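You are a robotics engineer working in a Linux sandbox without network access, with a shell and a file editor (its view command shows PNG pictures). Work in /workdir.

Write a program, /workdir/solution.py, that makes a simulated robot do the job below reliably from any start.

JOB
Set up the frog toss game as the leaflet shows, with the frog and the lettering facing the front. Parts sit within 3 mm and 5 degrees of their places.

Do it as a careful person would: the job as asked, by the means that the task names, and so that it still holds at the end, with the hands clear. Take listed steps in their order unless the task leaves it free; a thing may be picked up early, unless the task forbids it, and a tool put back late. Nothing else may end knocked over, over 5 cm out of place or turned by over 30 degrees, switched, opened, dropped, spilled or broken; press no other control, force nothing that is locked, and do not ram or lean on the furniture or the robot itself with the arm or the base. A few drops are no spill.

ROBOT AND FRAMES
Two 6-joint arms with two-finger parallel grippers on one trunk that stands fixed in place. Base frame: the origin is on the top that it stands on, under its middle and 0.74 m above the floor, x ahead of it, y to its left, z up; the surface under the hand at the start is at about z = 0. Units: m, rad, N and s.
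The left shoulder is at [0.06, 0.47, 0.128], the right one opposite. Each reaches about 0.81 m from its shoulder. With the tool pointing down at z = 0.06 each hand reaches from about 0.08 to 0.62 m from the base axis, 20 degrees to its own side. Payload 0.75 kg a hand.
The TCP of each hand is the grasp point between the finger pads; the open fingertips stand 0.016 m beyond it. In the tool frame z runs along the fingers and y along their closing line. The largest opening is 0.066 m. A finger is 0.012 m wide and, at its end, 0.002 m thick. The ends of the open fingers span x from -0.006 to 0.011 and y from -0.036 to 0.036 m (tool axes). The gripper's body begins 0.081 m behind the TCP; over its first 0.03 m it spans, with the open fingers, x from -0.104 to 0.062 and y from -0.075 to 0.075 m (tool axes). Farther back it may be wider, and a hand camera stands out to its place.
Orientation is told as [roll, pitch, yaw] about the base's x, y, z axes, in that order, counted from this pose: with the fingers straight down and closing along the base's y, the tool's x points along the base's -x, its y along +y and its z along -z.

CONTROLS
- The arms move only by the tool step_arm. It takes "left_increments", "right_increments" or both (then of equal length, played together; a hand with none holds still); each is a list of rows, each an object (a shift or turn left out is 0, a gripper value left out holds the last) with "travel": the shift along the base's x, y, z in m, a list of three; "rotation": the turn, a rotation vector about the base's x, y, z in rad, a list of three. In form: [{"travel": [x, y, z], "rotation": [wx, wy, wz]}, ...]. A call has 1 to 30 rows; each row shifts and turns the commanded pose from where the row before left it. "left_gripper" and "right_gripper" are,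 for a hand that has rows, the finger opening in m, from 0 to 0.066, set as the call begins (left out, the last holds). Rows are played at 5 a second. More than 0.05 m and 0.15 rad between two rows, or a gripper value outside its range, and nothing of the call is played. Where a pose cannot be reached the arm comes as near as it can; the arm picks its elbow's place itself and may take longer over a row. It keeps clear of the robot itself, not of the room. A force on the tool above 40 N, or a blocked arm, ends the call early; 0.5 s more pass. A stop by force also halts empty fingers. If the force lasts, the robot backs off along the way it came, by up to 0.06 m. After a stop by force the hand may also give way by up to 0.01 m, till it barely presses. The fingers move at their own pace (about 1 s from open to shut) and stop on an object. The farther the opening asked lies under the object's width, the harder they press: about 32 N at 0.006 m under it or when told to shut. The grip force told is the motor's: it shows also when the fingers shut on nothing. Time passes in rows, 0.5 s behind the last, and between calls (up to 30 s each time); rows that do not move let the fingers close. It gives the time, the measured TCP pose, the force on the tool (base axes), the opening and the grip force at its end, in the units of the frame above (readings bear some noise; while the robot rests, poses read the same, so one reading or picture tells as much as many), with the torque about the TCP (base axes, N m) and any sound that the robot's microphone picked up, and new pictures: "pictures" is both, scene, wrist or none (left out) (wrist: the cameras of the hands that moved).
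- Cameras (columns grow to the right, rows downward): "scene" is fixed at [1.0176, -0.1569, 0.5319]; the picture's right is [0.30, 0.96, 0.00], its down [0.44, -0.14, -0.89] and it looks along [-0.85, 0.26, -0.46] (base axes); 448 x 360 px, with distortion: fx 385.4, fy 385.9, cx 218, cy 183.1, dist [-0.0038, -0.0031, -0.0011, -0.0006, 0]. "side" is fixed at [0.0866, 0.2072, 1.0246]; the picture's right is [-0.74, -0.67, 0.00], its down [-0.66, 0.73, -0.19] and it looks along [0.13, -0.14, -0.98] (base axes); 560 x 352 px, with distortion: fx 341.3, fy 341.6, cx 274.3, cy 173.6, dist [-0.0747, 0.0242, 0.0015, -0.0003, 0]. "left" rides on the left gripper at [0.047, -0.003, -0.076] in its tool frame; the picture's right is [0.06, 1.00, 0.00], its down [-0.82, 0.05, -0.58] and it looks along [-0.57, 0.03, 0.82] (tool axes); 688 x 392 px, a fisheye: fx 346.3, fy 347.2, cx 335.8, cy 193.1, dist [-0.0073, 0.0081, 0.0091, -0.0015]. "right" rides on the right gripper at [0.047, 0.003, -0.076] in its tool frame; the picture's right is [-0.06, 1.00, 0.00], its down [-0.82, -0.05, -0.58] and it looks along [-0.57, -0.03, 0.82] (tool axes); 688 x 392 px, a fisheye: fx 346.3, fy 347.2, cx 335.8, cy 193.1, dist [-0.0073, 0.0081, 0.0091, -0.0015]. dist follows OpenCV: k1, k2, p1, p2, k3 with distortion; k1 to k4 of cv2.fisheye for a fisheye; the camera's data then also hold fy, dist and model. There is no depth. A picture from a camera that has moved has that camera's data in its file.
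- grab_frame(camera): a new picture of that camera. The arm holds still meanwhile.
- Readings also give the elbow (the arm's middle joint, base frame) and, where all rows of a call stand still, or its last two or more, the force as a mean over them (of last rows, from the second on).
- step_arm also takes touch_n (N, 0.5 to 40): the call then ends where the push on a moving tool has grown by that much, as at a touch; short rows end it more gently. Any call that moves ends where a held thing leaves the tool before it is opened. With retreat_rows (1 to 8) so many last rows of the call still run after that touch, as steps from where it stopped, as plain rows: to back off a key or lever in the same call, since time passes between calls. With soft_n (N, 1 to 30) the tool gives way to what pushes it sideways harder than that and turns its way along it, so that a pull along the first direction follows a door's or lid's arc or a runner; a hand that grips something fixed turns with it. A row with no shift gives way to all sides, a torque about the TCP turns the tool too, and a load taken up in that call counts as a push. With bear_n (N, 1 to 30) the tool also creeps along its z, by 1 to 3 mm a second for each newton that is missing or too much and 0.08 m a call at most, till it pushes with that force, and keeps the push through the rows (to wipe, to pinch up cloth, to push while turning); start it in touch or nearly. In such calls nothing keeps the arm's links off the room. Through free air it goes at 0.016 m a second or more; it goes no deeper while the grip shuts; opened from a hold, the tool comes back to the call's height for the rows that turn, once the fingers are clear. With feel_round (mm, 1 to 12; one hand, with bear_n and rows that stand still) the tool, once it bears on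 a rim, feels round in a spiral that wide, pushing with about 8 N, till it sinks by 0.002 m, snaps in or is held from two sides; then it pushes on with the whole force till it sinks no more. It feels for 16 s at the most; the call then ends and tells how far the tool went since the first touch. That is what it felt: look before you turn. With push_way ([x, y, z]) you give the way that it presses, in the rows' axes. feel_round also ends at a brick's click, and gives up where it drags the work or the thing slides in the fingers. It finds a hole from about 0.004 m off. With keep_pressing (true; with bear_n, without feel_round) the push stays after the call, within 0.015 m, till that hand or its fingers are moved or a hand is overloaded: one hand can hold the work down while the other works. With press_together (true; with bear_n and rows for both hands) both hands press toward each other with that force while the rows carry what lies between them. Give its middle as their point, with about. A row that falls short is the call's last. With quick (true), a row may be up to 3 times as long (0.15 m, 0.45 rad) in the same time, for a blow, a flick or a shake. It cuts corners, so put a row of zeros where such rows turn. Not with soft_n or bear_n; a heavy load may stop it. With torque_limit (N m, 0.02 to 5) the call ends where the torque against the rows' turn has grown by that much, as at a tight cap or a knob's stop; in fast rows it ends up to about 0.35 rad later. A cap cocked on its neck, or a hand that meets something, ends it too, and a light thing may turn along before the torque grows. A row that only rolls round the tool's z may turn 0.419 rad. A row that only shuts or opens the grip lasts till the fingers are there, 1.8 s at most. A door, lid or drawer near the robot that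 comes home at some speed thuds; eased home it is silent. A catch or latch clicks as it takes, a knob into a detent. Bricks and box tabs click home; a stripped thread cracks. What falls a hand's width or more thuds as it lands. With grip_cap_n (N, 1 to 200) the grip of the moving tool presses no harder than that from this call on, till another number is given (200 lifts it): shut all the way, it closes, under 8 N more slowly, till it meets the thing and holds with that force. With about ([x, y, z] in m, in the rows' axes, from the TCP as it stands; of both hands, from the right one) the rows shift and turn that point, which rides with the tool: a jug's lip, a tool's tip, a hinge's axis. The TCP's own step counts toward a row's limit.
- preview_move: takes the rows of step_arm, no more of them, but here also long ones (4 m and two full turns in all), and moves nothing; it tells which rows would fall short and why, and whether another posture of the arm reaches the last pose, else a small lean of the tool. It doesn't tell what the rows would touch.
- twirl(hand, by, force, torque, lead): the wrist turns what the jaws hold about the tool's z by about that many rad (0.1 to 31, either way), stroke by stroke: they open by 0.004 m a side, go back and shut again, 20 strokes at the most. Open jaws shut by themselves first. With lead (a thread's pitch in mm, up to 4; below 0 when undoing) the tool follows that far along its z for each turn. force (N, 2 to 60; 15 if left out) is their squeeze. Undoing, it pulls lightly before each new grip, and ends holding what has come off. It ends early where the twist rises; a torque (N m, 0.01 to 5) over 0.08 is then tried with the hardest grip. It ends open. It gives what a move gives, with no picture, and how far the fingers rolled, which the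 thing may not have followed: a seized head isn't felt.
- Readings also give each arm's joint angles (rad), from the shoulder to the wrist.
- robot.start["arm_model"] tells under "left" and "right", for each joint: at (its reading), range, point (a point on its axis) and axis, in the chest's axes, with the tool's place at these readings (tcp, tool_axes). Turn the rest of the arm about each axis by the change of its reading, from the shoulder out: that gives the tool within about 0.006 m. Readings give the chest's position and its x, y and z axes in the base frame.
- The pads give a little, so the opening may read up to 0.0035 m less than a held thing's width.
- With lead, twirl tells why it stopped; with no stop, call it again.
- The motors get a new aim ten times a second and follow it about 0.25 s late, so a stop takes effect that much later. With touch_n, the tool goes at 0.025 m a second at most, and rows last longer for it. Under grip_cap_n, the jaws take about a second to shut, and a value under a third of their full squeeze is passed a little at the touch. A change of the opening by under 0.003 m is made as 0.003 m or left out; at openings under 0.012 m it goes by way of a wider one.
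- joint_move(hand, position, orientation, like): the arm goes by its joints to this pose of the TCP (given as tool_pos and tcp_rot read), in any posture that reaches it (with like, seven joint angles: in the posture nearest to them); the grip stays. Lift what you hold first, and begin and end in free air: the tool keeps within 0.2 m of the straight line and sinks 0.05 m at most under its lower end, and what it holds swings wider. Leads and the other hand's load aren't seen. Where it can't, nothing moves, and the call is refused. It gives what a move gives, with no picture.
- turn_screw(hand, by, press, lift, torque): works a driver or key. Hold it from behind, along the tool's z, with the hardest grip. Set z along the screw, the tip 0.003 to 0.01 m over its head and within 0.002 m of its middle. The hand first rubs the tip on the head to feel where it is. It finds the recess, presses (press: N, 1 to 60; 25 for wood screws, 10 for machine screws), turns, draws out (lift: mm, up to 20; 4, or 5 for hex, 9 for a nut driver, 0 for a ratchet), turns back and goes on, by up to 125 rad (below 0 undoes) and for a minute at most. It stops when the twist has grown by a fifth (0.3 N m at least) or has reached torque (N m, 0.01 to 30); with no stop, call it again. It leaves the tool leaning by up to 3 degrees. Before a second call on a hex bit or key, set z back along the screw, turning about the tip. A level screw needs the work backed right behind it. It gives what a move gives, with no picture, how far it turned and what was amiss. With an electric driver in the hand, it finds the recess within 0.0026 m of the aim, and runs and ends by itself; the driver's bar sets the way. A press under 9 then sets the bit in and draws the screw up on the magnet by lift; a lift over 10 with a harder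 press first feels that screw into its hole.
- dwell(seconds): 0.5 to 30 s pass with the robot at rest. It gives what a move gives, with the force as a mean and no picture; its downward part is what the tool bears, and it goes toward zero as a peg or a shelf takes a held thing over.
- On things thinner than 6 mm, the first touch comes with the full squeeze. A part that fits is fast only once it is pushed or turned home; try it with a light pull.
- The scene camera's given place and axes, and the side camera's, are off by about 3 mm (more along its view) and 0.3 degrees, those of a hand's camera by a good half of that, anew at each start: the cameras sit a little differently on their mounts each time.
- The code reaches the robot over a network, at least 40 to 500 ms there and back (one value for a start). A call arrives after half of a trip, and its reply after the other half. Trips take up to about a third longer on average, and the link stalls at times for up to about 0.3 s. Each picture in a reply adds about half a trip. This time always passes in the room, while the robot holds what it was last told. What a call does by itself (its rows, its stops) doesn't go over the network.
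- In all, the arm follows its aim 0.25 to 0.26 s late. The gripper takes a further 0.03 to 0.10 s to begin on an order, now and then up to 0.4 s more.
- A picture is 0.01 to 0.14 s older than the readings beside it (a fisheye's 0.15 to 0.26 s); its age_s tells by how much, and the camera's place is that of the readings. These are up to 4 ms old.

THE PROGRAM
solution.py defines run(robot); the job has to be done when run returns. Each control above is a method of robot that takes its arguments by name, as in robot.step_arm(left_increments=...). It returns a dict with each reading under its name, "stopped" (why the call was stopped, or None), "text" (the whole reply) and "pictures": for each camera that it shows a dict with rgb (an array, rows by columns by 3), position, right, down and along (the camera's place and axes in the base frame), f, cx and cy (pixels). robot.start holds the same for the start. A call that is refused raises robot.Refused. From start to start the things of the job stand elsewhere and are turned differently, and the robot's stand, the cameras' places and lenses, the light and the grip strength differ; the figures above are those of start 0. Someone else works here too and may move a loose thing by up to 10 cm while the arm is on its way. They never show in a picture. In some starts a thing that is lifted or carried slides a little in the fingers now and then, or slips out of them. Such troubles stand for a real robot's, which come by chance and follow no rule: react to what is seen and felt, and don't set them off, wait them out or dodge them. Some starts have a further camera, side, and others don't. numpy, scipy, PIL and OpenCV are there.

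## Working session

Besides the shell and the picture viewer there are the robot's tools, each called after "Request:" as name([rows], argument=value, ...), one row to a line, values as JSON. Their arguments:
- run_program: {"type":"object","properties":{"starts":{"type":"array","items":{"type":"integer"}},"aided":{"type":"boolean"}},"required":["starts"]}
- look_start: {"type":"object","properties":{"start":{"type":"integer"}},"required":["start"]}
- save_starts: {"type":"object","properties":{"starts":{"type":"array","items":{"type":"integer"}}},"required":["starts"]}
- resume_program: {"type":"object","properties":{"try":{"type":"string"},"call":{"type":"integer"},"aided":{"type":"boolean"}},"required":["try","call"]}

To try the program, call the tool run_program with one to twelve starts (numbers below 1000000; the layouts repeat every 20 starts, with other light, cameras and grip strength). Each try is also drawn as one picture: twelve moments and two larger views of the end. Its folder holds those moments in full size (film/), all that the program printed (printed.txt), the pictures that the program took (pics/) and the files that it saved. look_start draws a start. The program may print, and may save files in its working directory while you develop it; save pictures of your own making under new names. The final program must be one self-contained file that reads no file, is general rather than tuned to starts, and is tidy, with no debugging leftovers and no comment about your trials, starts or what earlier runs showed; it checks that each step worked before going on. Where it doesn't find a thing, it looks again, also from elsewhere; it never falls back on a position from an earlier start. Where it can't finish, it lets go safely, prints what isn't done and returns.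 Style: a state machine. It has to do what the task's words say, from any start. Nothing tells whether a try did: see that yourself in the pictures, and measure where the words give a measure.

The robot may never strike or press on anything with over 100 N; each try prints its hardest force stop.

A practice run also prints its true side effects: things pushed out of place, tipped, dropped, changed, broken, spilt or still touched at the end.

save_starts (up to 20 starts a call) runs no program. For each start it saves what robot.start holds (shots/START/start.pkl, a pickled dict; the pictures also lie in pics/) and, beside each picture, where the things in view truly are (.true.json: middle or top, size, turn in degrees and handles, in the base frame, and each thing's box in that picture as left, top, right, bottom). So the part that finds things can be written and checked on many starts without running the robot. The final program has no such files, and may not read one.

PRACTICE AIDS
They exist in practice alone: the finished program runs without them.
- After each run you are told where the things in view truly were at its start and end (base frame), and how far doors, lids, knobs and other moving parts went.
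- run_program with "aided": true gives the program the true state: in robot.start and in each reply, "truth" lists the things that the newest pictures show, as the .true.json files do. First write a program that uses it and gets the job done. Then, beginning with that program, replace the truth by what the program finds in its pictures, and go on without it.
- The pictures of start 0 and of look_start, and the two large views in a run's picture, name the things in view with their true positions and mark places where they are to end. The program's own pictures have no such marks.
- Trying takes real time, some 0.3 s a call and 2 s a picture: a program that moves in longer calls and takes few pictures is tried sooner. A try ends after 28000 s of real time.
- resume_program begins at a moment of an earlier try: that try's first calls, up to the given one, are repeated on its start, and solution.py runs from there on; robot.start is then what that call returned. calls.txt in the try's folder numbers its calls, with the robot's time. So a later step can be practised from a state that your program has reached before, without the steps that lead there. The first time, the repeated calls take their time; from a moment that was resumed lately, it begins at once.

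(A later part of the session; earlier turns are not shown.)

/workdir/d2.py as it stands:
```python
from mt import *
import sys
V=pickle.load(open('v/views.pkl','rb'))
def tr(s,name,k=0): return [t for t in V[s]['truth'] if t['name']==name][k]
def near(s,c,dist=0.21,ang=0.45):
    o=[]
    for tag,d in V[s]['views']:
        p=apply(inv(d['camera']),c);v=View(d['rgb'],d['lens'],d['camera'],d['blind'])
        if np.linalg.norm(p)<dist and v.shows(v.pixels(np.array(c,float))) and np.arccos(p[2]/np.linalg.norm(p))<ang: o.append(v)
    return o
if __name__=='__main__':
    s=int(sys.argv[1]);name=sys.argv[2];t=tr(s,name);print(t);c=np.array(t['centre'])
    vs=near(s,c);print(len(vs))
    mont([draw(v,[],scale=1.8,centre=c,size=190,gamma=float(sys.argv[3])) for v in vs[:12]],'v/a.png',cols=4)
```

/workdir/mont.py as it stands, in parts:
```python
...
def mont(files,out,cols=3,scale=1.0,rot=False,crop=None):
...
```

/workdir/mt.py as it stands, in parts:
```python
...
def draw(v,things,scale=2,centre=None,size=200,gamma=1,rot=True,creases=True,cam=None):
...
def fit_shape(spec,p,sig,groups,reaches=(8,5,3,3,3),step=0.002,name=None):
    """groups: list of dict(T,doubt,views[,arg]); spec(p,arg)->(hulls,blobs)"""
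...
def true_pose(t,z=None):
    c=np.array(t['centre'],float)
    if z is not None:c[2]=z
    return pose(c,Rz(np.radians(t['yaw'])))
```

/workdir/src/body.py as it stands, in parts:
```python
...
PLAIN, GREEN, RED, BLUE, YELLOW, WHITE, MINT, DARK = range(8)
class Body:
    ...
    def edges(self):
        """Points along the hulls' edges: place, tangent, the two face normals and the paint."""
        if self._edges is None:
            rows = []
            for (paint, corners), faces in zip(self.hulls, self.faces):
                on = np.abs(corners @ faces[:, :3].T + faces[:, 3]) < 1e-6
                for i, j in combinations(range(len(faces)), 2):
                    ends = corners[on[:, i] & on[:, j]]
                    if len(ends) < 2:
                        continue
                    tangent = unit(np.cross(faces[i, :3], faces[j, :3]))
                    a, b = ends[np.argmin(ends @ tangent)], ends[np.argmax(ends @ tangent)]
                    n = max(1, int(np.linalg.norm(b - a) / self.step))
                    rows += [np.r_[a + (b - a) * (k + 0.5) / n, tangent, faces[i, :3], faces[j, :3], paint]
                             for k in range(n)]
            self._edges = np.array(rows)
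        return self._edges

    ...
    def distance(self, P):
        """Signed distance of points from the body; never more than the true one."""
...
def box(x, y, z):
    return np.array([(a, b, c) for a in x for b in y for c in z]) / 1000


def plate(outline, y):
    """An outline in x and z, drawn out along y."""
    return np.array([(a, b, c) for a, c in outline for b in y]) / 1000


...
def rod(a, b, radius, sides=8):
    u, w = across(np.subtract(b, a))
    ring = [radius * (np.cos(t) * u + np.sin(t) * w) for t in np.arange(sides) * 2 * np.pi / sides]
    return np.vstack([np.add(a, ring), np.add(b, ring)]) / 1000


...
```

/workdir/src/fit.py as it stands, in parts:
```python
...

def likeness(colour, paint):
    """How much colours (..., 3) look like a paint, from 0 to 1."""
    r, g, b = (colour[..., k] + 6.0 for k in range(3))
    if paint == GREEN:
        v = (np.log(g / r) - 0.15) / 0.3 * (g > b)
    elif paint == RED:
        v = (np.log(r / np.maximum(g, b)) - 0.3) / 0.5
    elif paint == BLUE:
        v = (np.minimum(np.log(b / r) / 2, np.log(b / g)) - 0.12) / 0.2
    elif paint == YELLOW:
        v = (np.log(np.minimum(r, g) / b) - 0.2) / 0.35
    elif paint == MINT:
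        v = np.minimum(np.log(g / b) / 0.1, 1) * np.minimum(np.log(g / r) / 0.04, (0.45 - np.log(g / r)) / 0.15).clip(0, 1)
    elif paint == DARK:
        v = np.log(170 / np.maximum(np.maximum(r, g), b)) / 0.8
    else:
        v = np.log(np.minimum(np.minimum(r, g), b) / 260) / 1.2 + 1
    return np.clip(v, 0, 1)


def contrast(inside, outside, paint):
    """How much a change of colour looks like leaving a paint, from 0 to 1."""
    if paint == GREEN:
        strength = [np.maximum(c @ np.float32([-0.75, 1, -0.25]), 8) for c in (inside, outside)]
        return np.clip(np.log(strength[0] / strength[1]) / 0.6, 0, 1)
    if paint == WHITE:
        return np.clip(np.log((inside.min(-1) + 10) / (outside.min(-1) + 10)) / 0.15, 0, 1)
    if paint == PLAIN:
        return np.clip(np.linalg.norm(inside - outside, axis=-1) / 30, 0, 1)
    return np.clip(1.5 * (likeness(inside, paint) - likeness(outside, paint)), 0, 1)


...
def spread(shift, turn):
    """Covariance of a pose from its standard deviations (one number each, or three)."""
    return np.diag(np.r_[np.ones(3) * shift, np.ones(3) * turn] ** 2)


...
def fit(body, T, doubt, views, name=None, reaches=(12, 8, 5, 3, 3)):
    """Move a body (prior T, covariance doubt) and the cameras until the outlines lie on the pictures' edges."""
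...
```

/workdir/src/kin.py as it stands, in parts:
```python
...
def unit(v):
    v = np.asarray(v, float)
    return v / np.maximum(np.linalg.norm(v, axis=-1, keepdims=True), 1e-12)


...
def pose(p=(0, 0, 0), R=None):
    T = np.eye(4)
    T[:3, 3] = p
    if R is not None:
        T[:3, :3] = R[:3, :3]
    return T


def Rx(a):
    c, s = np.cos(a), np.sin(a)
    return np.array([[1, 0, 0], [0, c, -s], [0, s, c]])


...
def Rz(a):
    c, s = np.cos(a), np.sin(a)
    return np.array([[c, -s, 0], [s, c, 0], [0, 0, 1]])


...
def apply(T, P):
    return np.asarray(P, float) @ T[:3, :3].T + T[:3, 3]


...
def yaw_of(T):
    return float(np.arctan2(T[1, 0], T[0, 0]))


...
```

View /workdir/v/a.png

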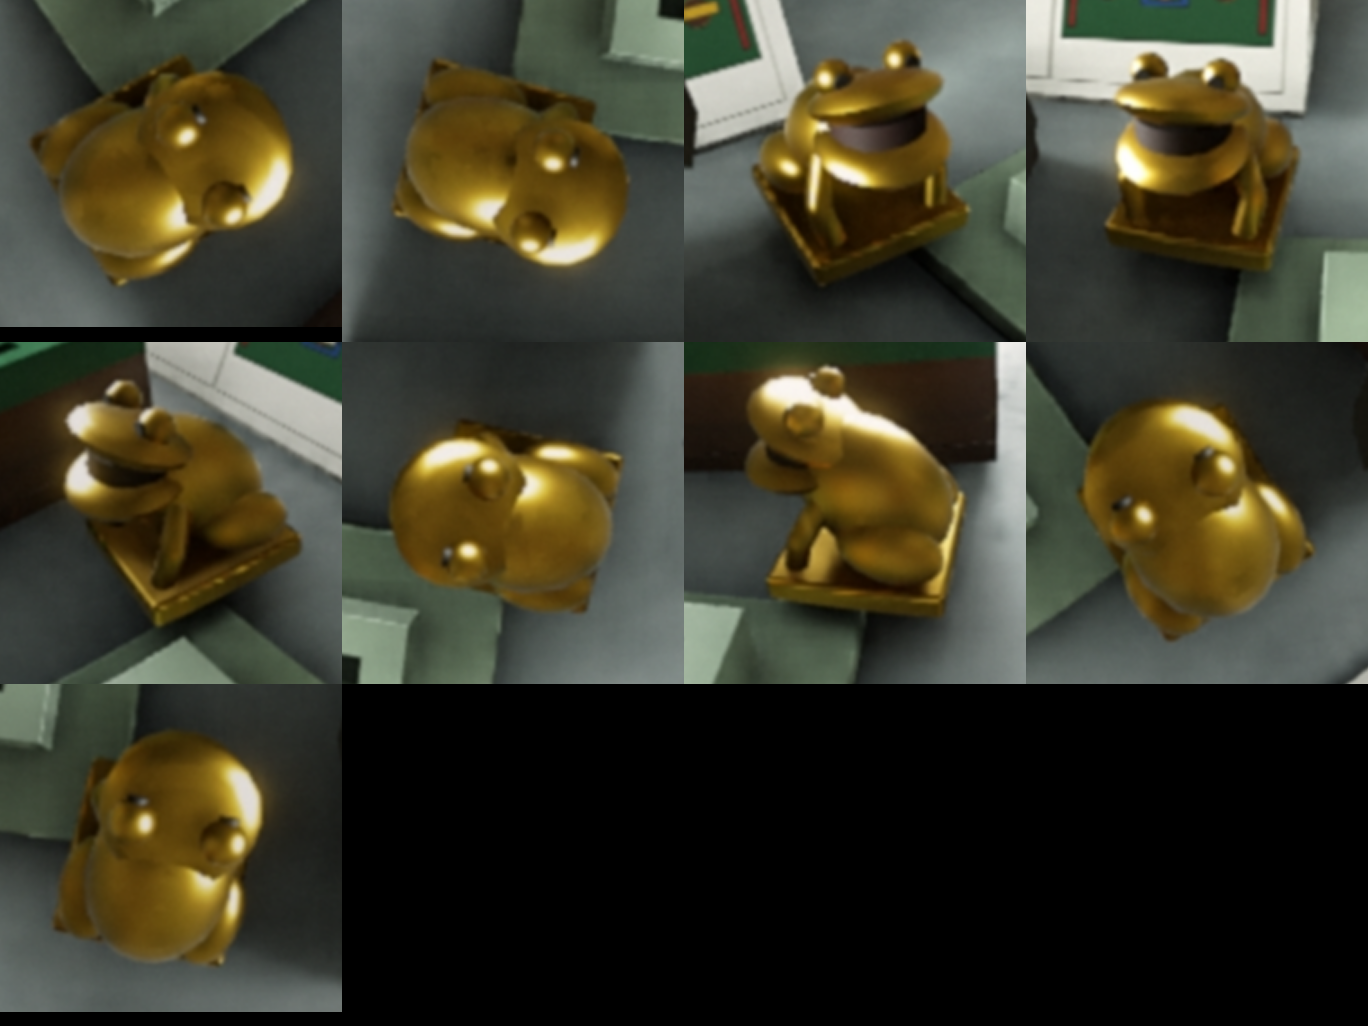

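```bash
cd /workdir && cat > m_frog.py <<'EOF'
from d2 import *
P=dict(px=21,py0=-22,py1=22,ph=6,pw=13,pd=14,by=5,bz=24,bx=15,bl=22,bh=16,ba=-30,ly=-15,lz=33,lx=18,ll=15,lh=4,la=0,uy=-13,uz=46,ux=18,ul=17,uh=5,ua=-20,
 ex=9,ey=-10,ez=53,er=5,hx=16,hy=8,hz=12,hw=7,hl=14,hh=7,ha=0,ax=13,ay=-10,az=28,fx=15,fy=-16,fr=3,mx=12,my=-14,pt=1.5,pl=3)
def spec(p,arg=None):
    r=np.radians
    H=[(YELLOW,box((-p['px'],p['px']),(p['py0'],p['py1']),(0,p['ph']))),(YELLOW,peg(0,0,p['pw'],p['pw'],p['pd'],p['pt'],p['pl']))]
    B=[egg(YELLOW,(0,p['by'],p['bz']),(p['bx'],p['bl'],p['bh']),r(p['ba'])),egg(YELLOW,(0,p['ly'],p['lz']),(p['lx'],p['ll'],p['lh']),r(p['la'])),egg(YELLOW,(0,p['uy'],p['uz']),(p['ux'],p['ul'],p['uh']),r(p['ua']))]
    for s in(-1,1):
        B+=[egg(YELLOW,(s*p['ex'],p['ey'],p['ez']),(p['er'],)*3),egg(YELLOW,(s*p['hx'],p['hy'],p['hz']),(p['hw'],p['hl'],p['hh']),r(p['ha']))]
        H+=[(YELLOW,rod((s*p['ax'],p['ay'],p['az']),(s*p['fx'],p['fy'],p['ph']),p['fr'],6))]
    H+=[(PLAIN,rod((0,p['my'],33),(0,p['my'],45),p['mx'],10))]
    return H,B
if __name__=='__main__':
    G=[]
    for s in (10,9):
        t=tr(s,'brass frog');print(t);vs=near(s,t['centre'])
        for v in vs:v.doubt=spread(0.0007,0.003)
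        G.append(dict(T=true_pose(t,t['foot_top_z'][1]-0.058)@pose((0,0.005,0)),doubt=spread(0.003,[.003,.003,.02]),views=vs))
    p=fit_shape(spec,P,{'*':2,'ba':10,'la':8,'ua':8,'ha':8,'pw':0,'pd':0,'pt':0,'pl':0},G,(12,10,8,6,5,4,3,3,3))
    for g in G: print(g['T'][:3,3]*1e3,np.degrees(yaw_of(g['T'])))
    b=G[0]['body'];print(b.corners.min(0)*1e3,b.corners.max(0)*1e3)
    mont([draw(v,[(g['body'],g['T'])],scale=1.8,centre=apply(g['T'],b.middle),size=190,gamma=.8,cam=c) for g in G for v,c in list(zip(g['views'],g['fit'].cameras))[1:7]],'v/a.png',cols=4)
EOF
time python m_frog.py
```

```text
{'name': 'brass frog', 'centre': [0.443, -0.155, 0.036], 'size': [0.046, 0.056, 0.072], 'yaw': -94.0, 'tilt': 0, 'foot_top_z': [0.0, 0.072]}
{'name': 'brass frog', 'centre': [0.352, -0.227, 0.047], 'size': [0.046, 0.056, 0.072], 'yaw': -93.0, 'tilt': 0, 'foot_top_z': [0.011, 0.083], 'box': [270, 256, 313, 303]}
share [0.77 0.84] 0.81
px=22.26, py0=-23.18?, py1=23.68?, ph=7.14, by=2.47?, bz=24.52, bx=16.88, bl=24.23, bh=16.23, ba=-42.70, ly=-15.56?, lz=33.25, lx=16.24, ll=16.31, lh=4.53, la=4.48, uy=-12.64?, uz=44.10, ux=16.25, ul=16.30, uh=5.29, ua=-25.41, ex=8.96, ey=-9.65?, ez=49.58, er=4.29, hx=14.42, hy=9.09?, hz=15.33, hw=8.32, hl=14.41, hh=8.25, ha=-19.71, ax=14.22, ay=-8.26?, az=25.12, fx=16.19, fy=-17.24?, fr=4.48, mx=11.68, my=-13.72?
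[ 446.98 -156.47   20.59] -94.90591136501268
[ 357.43 -227.04   29.9 ] -93.06247728969018
[-22.47 -31.38 -14.  ] [22.62 23.71 53.79]
real	0m6.453s
user	0m7.098s
sys	0m0.212s
```

View /workdir/v/a.png

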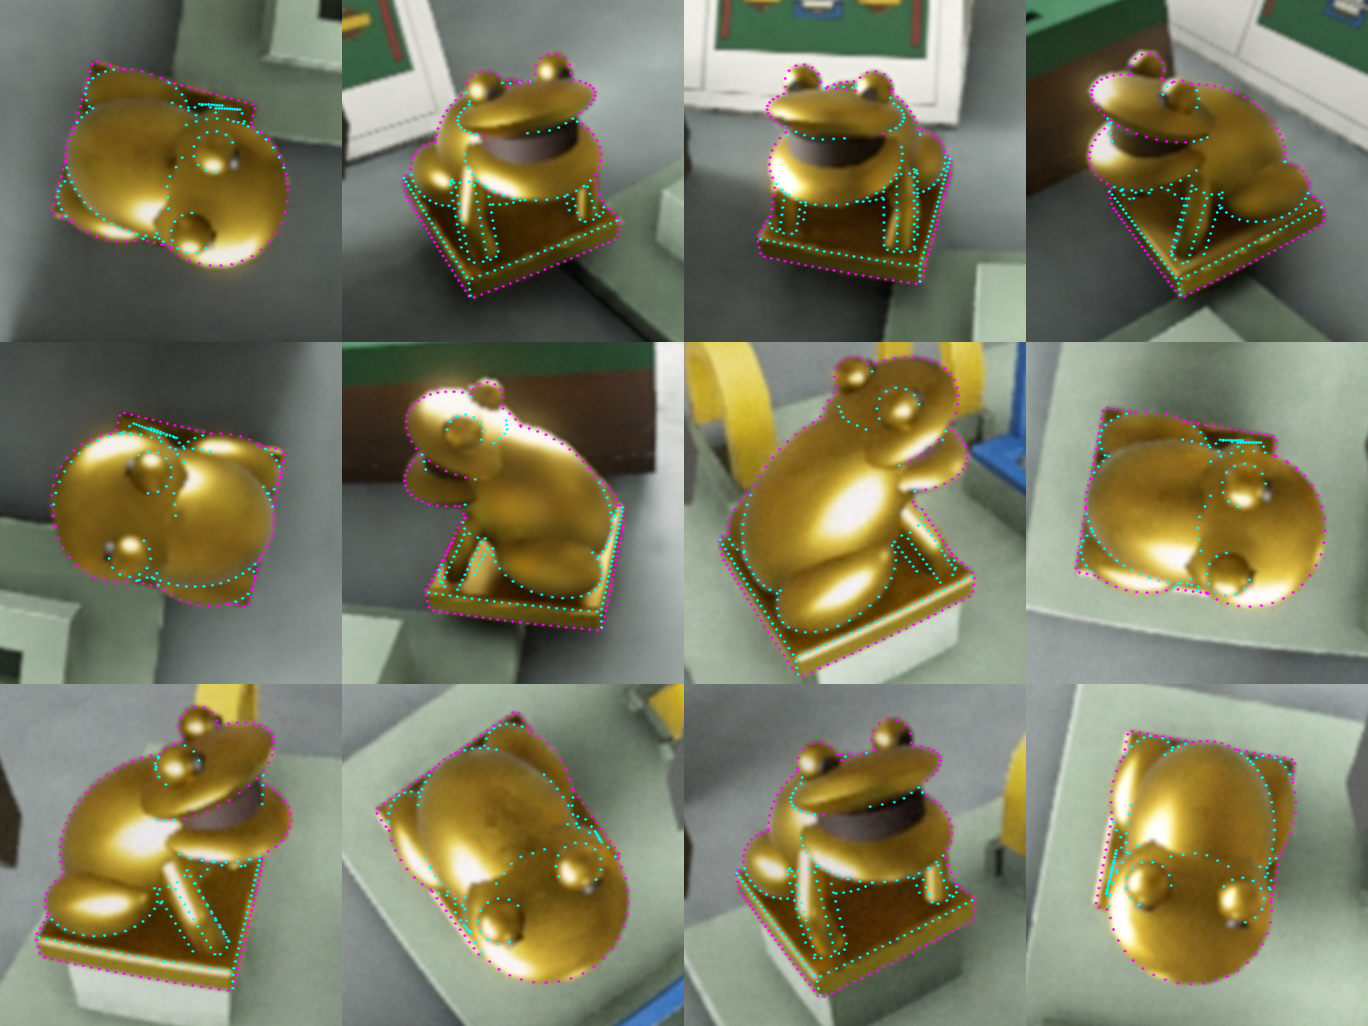

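```bash
cd /workdir && python d2.py 10 'mill stand' 0.7 && cp v/a.png v/b.png && python d2.py 9 'mill stand' 0.8
```

```text
{'name': 'mill stand', 'centre': [0.267, -0.129, 0.02], 'size': [0.062, 0.052, 0.06], 'yaw': -1.0, 'tilt': 112, 'foot_top_z': [-0.016, 0.055]}
12
{'name': 'mill stand', 'centre': [0.264, -0.222, 0.041], 'size': [0.062, 0.052, 0.06], 'yaw': -93.0, 'tilt': 0, 'foot_top_z': [0.011, 0.071], 'box': [207, 261, 250, 321]}
21
```

View /workdir/v/b.png

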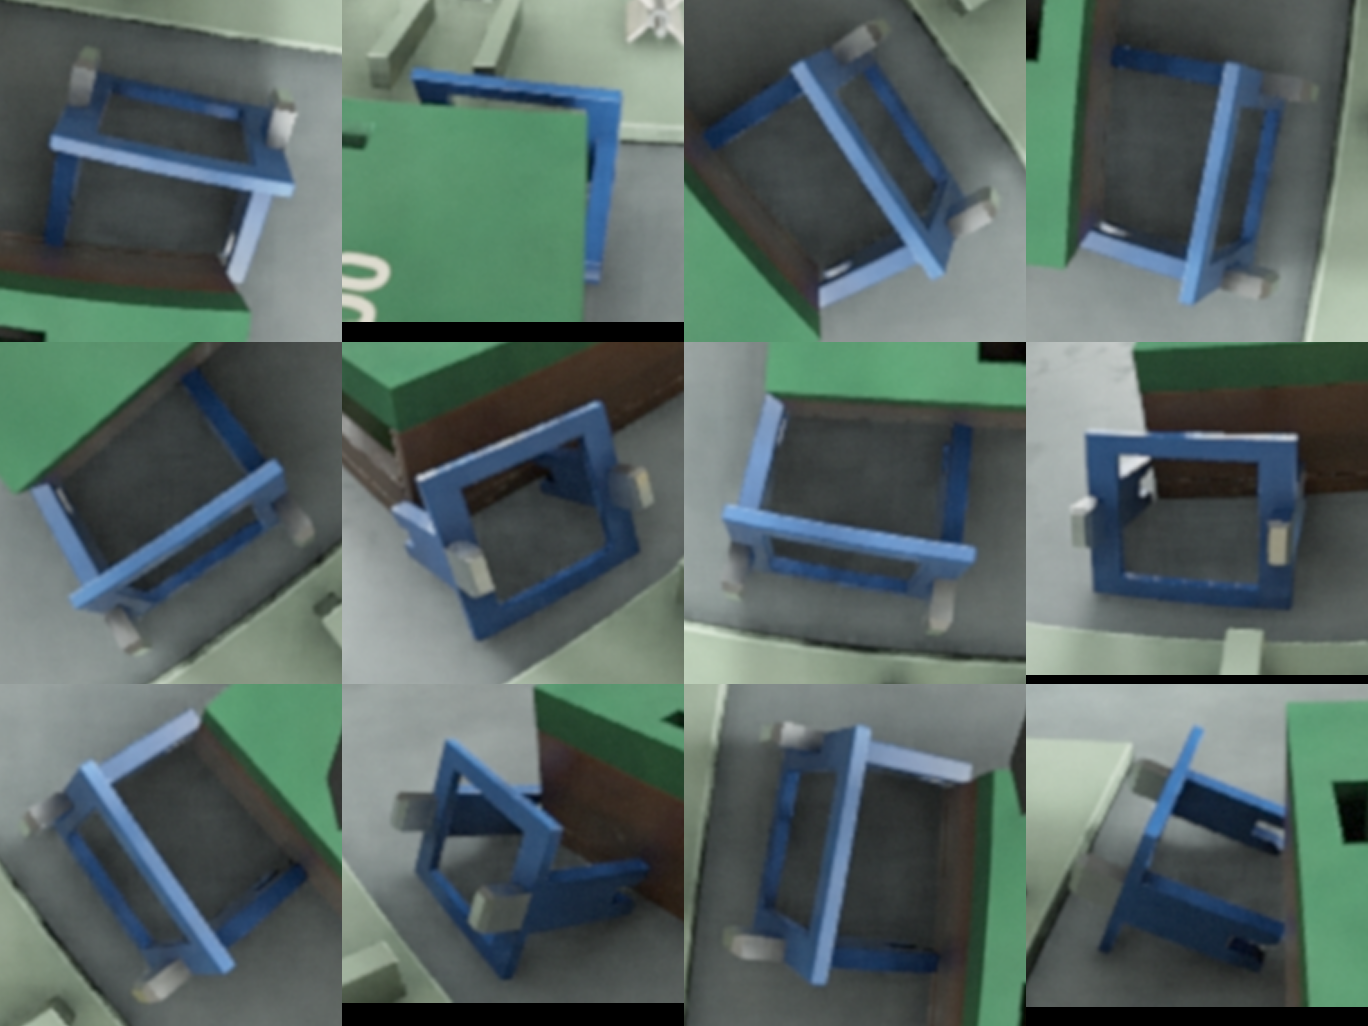

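View /workdir/v/a.png

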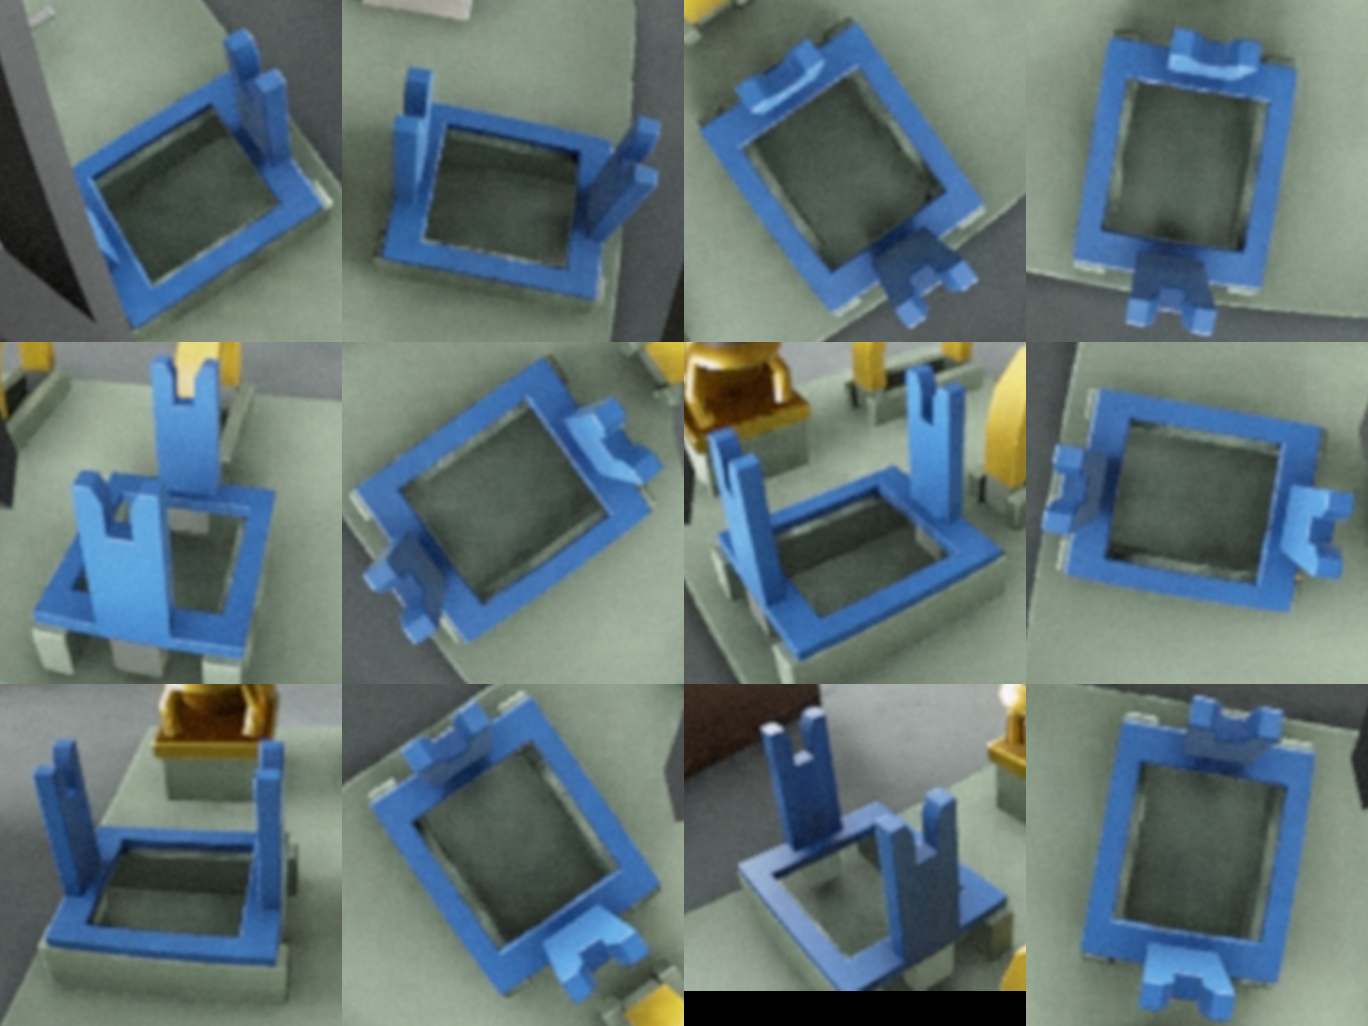

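```bash
cd /workdir && cat > m_stand.py <<'EOF'
from d2 import *
P=dict(ox=31,oy=26,h=4,ix=21,iy=19,p0=25,p1=31,py=10,pz=46,ny=3.5,nz=36,cy=5.5,cz=43,gx=28,gw=5,gl=11,gd=14,gt=1,ga=3)
def spec(p,arg=None):
    H=[]
    for s in(-1,1):
        H+=[(BLUE,box((s*p['ix'],s*p['ox']),(-p['oy'],p['oy']),(0,p['h']))),(BLUE,box((-p['ox'],p['ox']),(s*p['iy'],s*p['oy']),(0,p['h']))),
            (BLUE,box((s*p['p0'],s*p['p1']),(-p['py'],p['py']),(p['h'],p['nz']))),(PLAIN,peg(s*p['gx'],0,p['gw'],p['gl'],p['gd'],p['gt'],p['ga']))]
        for t in(-1,1):
            H+=[(BLUE,np.array([(s*x,t*y,z) for x in(p['p0'],p['p1']) for y,z in((p['ny'],p['nz']-1),(p['ny'],p['cz']),(p['cy'],p['pz']),(p['py'],p['pz']),(p['py'],p['nz']-1))])/1000)]
    return H,()
if __name__=='__main__':
    G=[]
    for s in (10,9):
        t=tr(s,'mill stand');vs=near(s,t['centre'])[:14]
        for v in vs:v.doubt=spread(0.0007,0.003)
        T=true_pose(t)@pose(R=Rx(-np.radians(t['tilt'])))@pose((0,0,-0.016))
        if s==10:
            tb=tr(s,'game table')
            for v in vs:v.room={'t':(TABLE,true_pose(tb,0.062))}
        G.append(dict(T=T,doubt=spread(0.003,.03),views=vs))
    p=fit_shape(spec,P,{'*':1.5,'gx':0.01},G,(10,8,6,5,4,3,3,3,3))
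    for g in G: print(g['T'][:3,3]*1e3,np.degrees(yaw_of(g['T'])))
    b=G[0]['body'];print(b.corners.min(0)*1e3,b.corners.max(0)*1e3)
    mont([draw(v,[(g['body'],g['T'])],scale=1.8,centre=apply(g['T'],b.middle),size=190,gamma=.7,cam=c) for g in G for v,c in list(zip(g['views'],g['fit'].cameras))[4:12:2]+list(zip(g['views'],g['fit'].cameras))[5:12:6]],'v/b.png',cols=4)
EOF
time python m_stand.py; python d2.py 10 'mill wheel' 0.9
```

```text
share [0.9 0.9] 0.9
ox=30.86, oy=25.81, h=3.79, ix=21.05, iy=19.59, p0=25.21, p1=30.85, py=8.94, pz=45.67, ny=2.97, nz=33.46, cy=4.91, cz=42.37, gx=28.00?, gw=5.94, gl=12.05, gd=14.16, gt=0.91, ga=2.94?
[ 266.83 -144.03   25.78] -1.7136706085885045
[ 265.78 -221.69   25.47] -93.20292741963179
[-30.94 -25.81 -14.16] [30.94 25.81 45.7 ]
{'name': 'mill wheel', 'centre': [0.224, -0.26, 0.023], 'size': [0.028, 0.028, 0.072], 'yaw': 120.0, 'tilt': 90, 'foot_top_z': [0.009, 0.037]}
10
real	0m6.461s
user	0m5.852s
sys	0m0.587s
```

View /workdir/v/b.png

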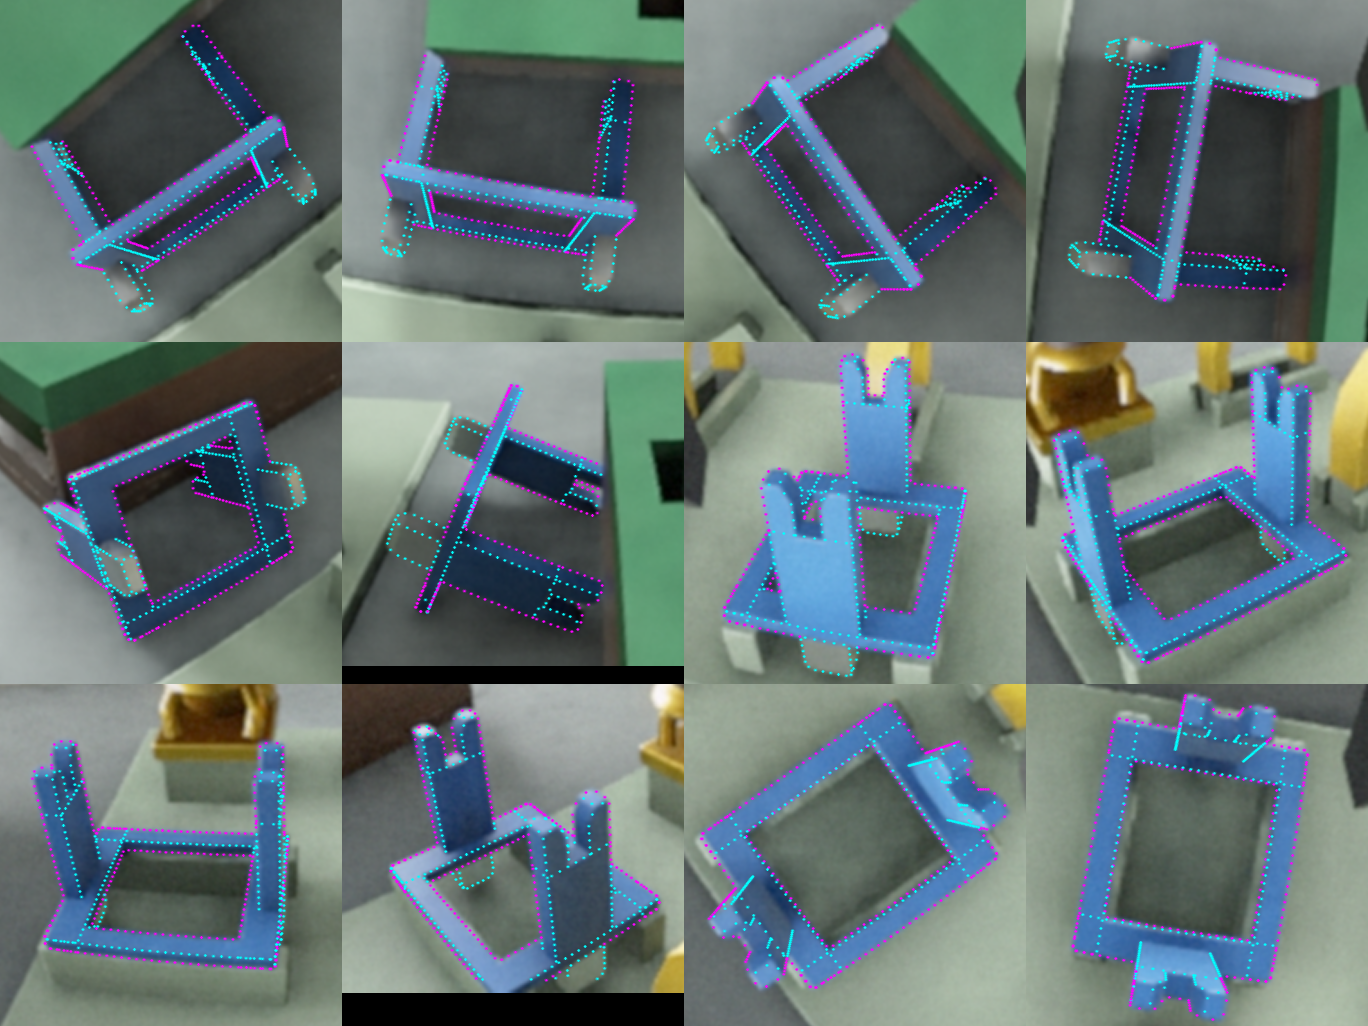

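View /workdir/v/a.png

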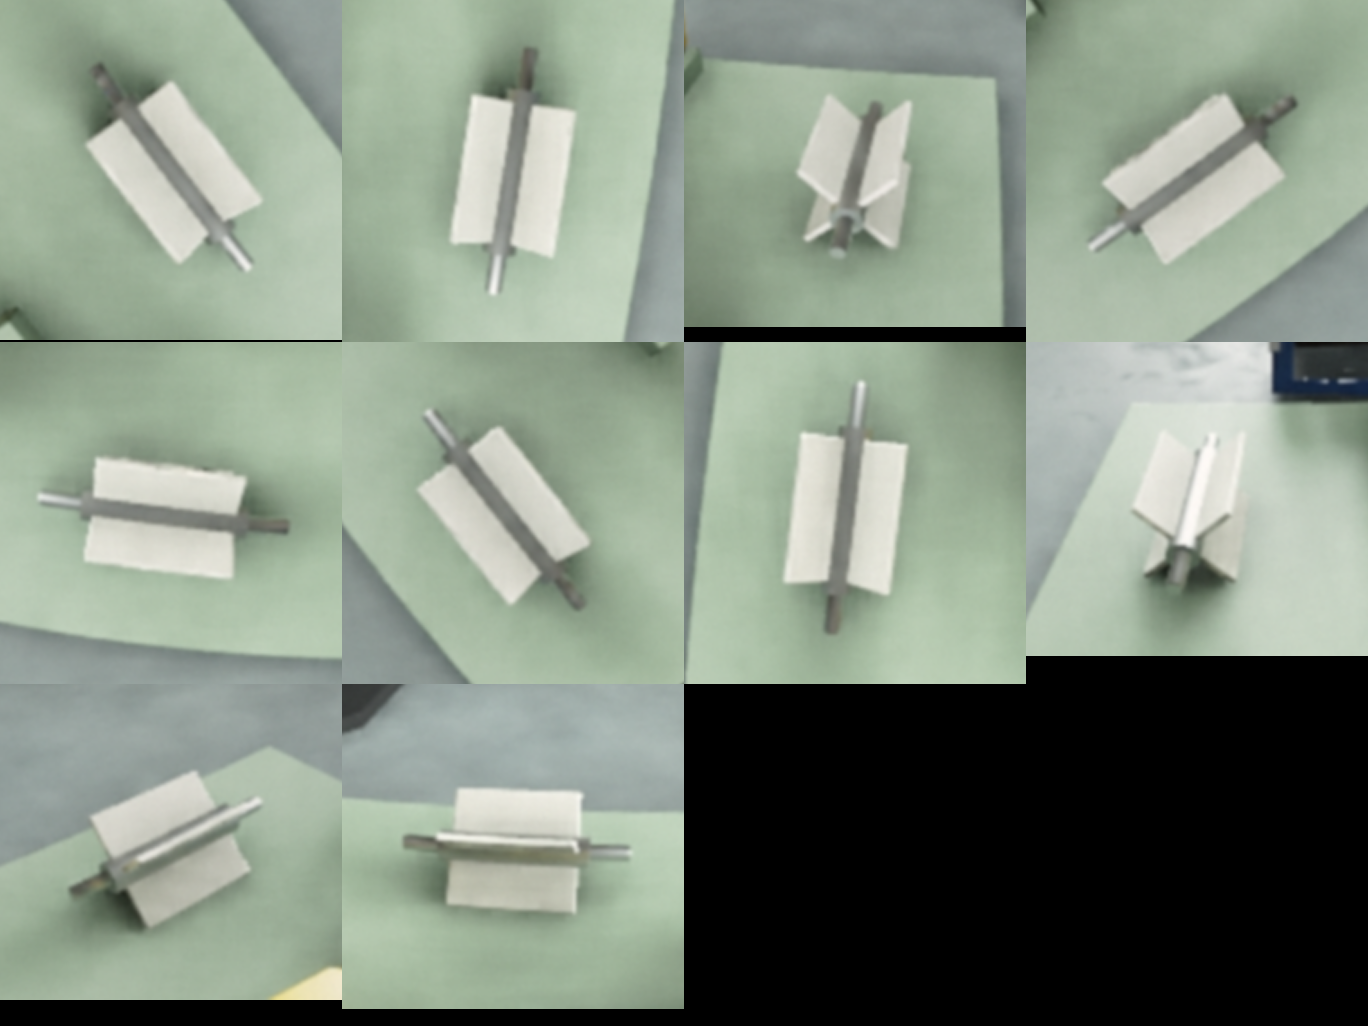

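```bash
cd /workdir && python - <<'EOF'
import re
s=open('src/body.py').read()
s=s.replace("""            self._edges = np.array(rows)
""","""            e = np.array(rows)
            free = [self.distance(e[:, :3] + 3e-4 * unit(a - b * np.sum(a * b, 1)[:, None]) - 1e-4 * b) > 0
                    for a, b in ((e[:, 6:9], e[:, 9:12]), (e[:, 9:12], e[:, 6:9]))]
            self._edges = e[free[0] & free[1]]
""")
open('src/body.py','w').write(s)
s=open('src/fit.py').read()
s=s.replace("""        return np.clip(np.log((inside.min(-1) + 10) / (outside.min(-1) + 10)) / 0.15, 0, 1)
""","""        lighter = np.log((inside.min(-1) + 10) / (outside.min(-1) + 10)) / 0.2
        return np.clip(np.maximum(lighter, (greenness(outside) - greenness(inside)) / 0.05), 0, 1)
""")
s=s.replace("""def likeness(colour, paint):""","""def greenness(colour):
    return np.log(colour + 6.0) @ np.float32([-0.5, 1, -0.5])


def likeness(colour, paint):""")
open('src/fit.py','w').write(s)
EOF
cat > m_wheel.py <<'EOF'
from d2 import *
P=dict(r=19,t=1,l=20,hr=4.5,hl=23,ar=2.3,al=36)
def spec(p,arg=None):
    H=[(WHITE,box((-p['l'],p['l']),(-p['r'],p['r']),(-p['t'],p['t']))@Rx(a)) for a in(np.pi/4,-np.pi/4)]
    H+=[(PLAIN,rod((-p['hl'],0,0),(p['hl'],0,0),p['hr'],12)),(PLAIN,rod((-p['al'],0,0),(p['al'],0,0),p['ar'],12))]
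    return H,()
if __name__=='__main__':
    G=[]
    for s in (10,9):
        t=tr(s,'mill wheel');vs=near(s,t['centre'])[:14];print(t)
        for v in vs:v.doubt=spread(0.0007,0.003)
        T=true_pose(t)@pose(R=Rz(np.pi/2))
        G.append(dict(T=T,doubt=spread(0.003,.03),views=vs))
    p=fit_shape(spec,P,{'*':1.5},G,(10,8,6,5,4,3,3,3,3))
    for g in G: print(g['T'][:3,3]*1e3,np.degrees(yaw_of(g['T'])))
    b=G[0]['body'];print(b.corners.min(0)*1e3,b.corners.max(0)*1e3)
    mont([draw(v,[(g['body'],g['T'])],scale=1.8,centre=apply(g['T'],b.middle),size=170,gamma=1,cam=c) for g in G for v,c in list(zip(g['views'],g['fit'].cameras))[1:5]],'v/b.png',cols=4)
EOF
time python m_wheel.py; python d2.py 10 'hoop' 0.9
```

```text
{'name': 'mill wheel', 'centre': [0.224, -0.26, 0.023], 'size': [0.028, 0.028, 0.072], 'yaw': 120.0, 'tilt': 90, 'foot_top_z': [0.009, 0.037]}
{'name': 'mill wheel', 'centre': [0.172, -0.258, 0.023], 'size': [0.028, 0.028, 0.072], 'yaw': -137.0, 'tilt': 90, 'foot_top_z': [0.009, 0.037], 'box': [150, 303, 174, 339]}
share [0.22 0.25] 0.24
r=18.23, t=2.84, l=18.65, hr=4.88, hl=23.02, ar=2.26, al=35.62
[ 223.23 -259.22   22.83] -154.6518291842948
[ 170.31 -259.43   21.73] -40.202871184385906
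[-35.79 -14.89 -14.89] [35.79 14.89 14.89]
{'name': 'hoop', 'centre': [0.405, -0.296, 0.038], 'size': [0.056, 0.014, 0.058], 'yaw': -88.0, 'tilt': 0, 'foot_top_z': [0.009, 0.067]}
14
real	0m3.410s
user	0m3.248s
sys	0m0.191s
```

View /workdir/v/b.png

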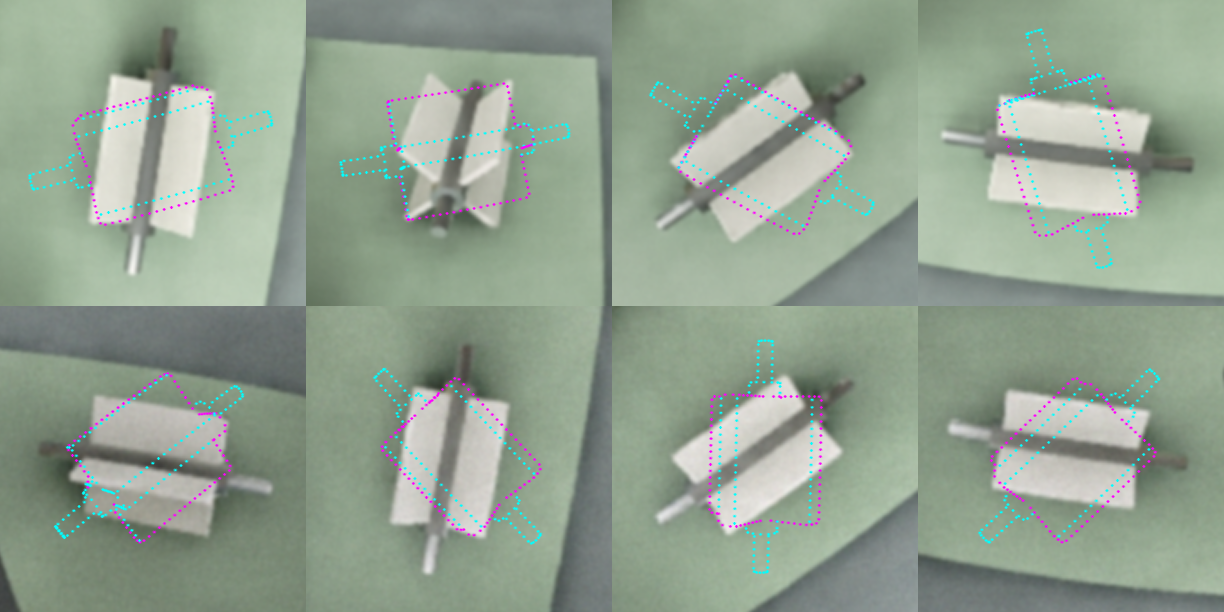

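View /workdir/v/a.png

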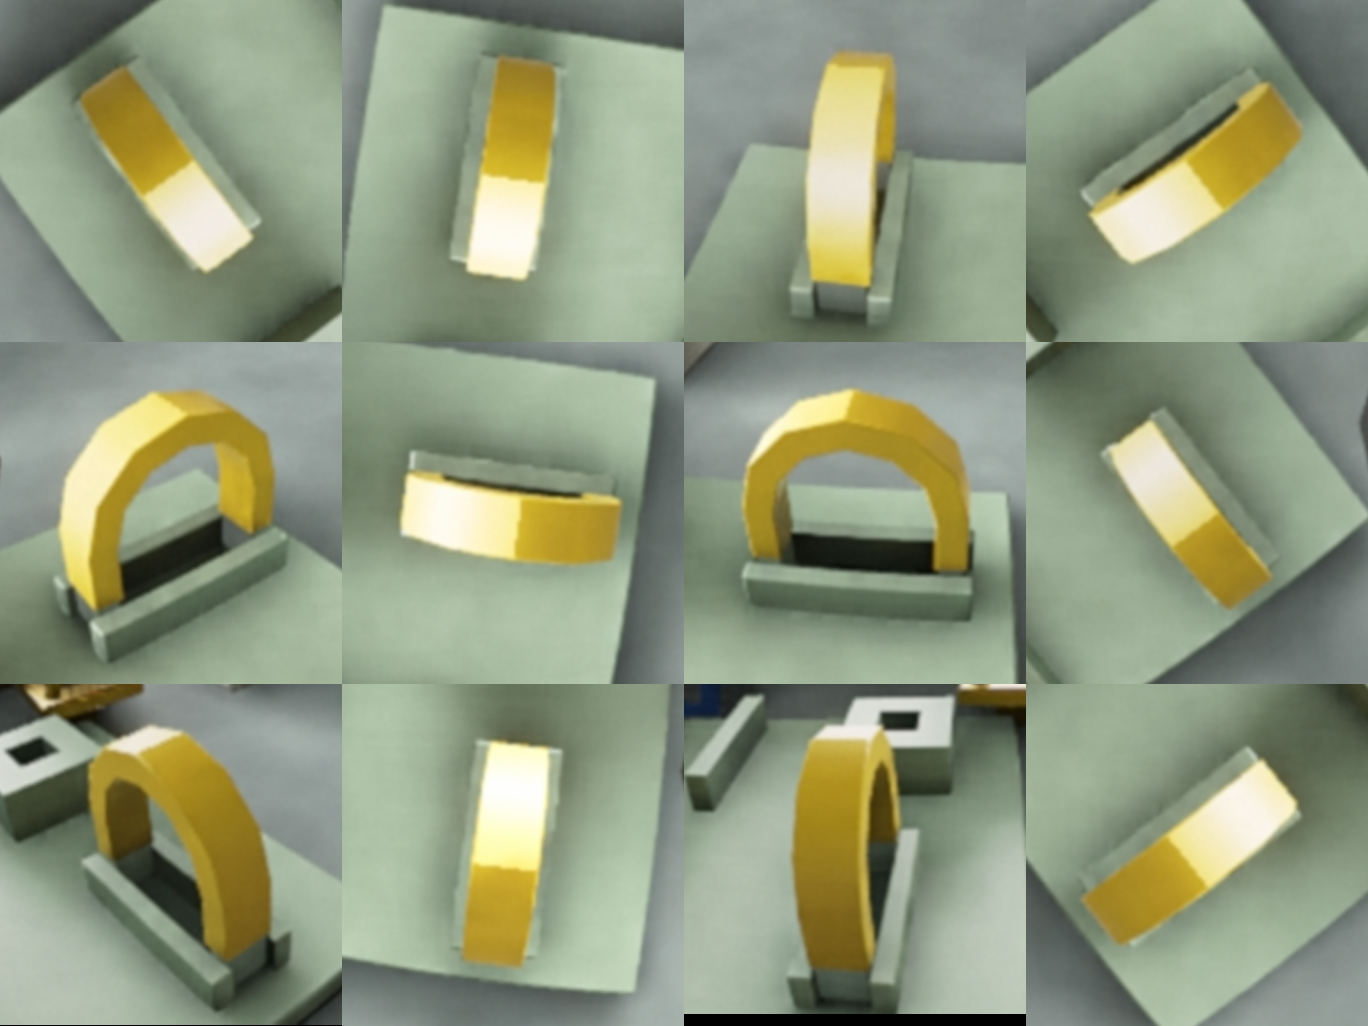

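```bash
cd /workdir && sed -i 's/T=true_pose(t)@pose(R=Rz(np.pi\/2))/T=true_pose(t)/' m_wheel.py && python m_wheel.py && cat > m_hoop.py <<'EOF'
from d2 import *
P=dict(ro=28,ri=20,h=16,t=7,gx=24.25,gw=5.5,gl=12,gd=14,gt=1,ga=3)
def spec(p,arg=None):
    H=[]
    for s in(-1,1):
        H+=[(YELLOW,box((s*p['ri'],s*p['ro']),(-p['t'],p['t']),(0,p['h']))),(PLAIN,peg(s*p['gx'],0,p['gw'],p['gl'],p['gd'],p['gt'],p['ga']))]
    for k in range(6):
        H+=[(YELLOW,plate([(r*np.cos(a),p['h']+r*np.sin(a)) for r in(p['ri'],p['ro']) for a in np.radians([30*k,30*k+30])],(-p['t'],p['t'])))]
    return H,()
if __name__=='__main__':
    G=[]
    for s in (10,9):
        t=tr(s,'hoop');vs=near(s,t['centre'])[:14];print(t)
        for v in vs:v.doubt=spread(0.0007,0.003)
        T=true_pose(t,0.023)
        G.append(dict(T=T,doubt=spread(0.003,.03),views=vs))
    p=fit_shape(spec,P,{'*':1.5,'gx':0,'gw':0,'gl':0,'gd':0,'gt':0,'ga':0},G,(10,8,6,5,4,3,3,3,3))
    for g in G: print(g['T'][:3,3]*1e3,np.degrees(yaw_of(g['T'])))
    b=G[0]['body'];print(b.corners.min(0)*1e3,b.corners.max(0)*1e3)
    mont([draw(v,[(g['body'],g['T'])],scale=1.8,centre=apply(g['T'],b.middle),size=170,gamma=1,cam=c) for g in G[:1] for v,c in list(zip(g['views'],g['fit'].cameras))[3:7]]+[cv2.imread('v/b.png')[:306,306*k:306*k+306] for k in range(4)],'v/a.png',cols=4)
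EOF
python m_hoop.py
```

```text
{'name': 'mill wheel', 'centre': [0.224, -0.26, 0.023], 'size': [0.028, 0.028, 0.072], 'yaw': 120.0, 'tilt': 90, 'foot_top_z': [0.009, 0.037]}
{'name': 'mill wheel', 'centre': [0.172, -0.258, 0.023], 'size': [0.028, 0.028, 0.072], 'yaw': -137.0, 'tilt': 90, 'foot_top_z': [0.009, 0.037], 'box': [150, 303, 174, 339]}
share [0.3 0.2] 0.25
r=18.97, t=0.14, l=21.02, hr=4.59, hl=23.26, ar=2.29, al=35.47
[ 222.04 -259.91   23.19] 111.04165314053498
[ 168.73 -257.5    19.55] -138.27928545367703
[-35.58 -13.54 -13.54] [35.58 13.54 13.54]
{'name': 'hoop', 'centre': [0.405, -0.296, 0.038], 'size': [0.056, 0.014, 0.058], 'yaw': -88.0, 'tilt': 0, 'foot_top_z': [0.009, 0.067]}
{'name': 'hoop', 'centre': [0.349, -0.312, 0.038], 'size': [0.056, 0.014, 0.058], 'yaw': -93.0, 'tilt': 0, 'foot_top_z': [0.009, 0.067], 'box': [297, 295, 321, 352]}
share [0.71 0.82] 0.77
ro=27.94, ri=20.13, h=15.82, t=6.93
[ 404.75 -296.37   25.68] -88.39674947529274
[ 350.95 -311.5    24.05] -93.19558254481538
[-27.93  -6.93 -14.  ] [27.93  6.93 43.75]
```

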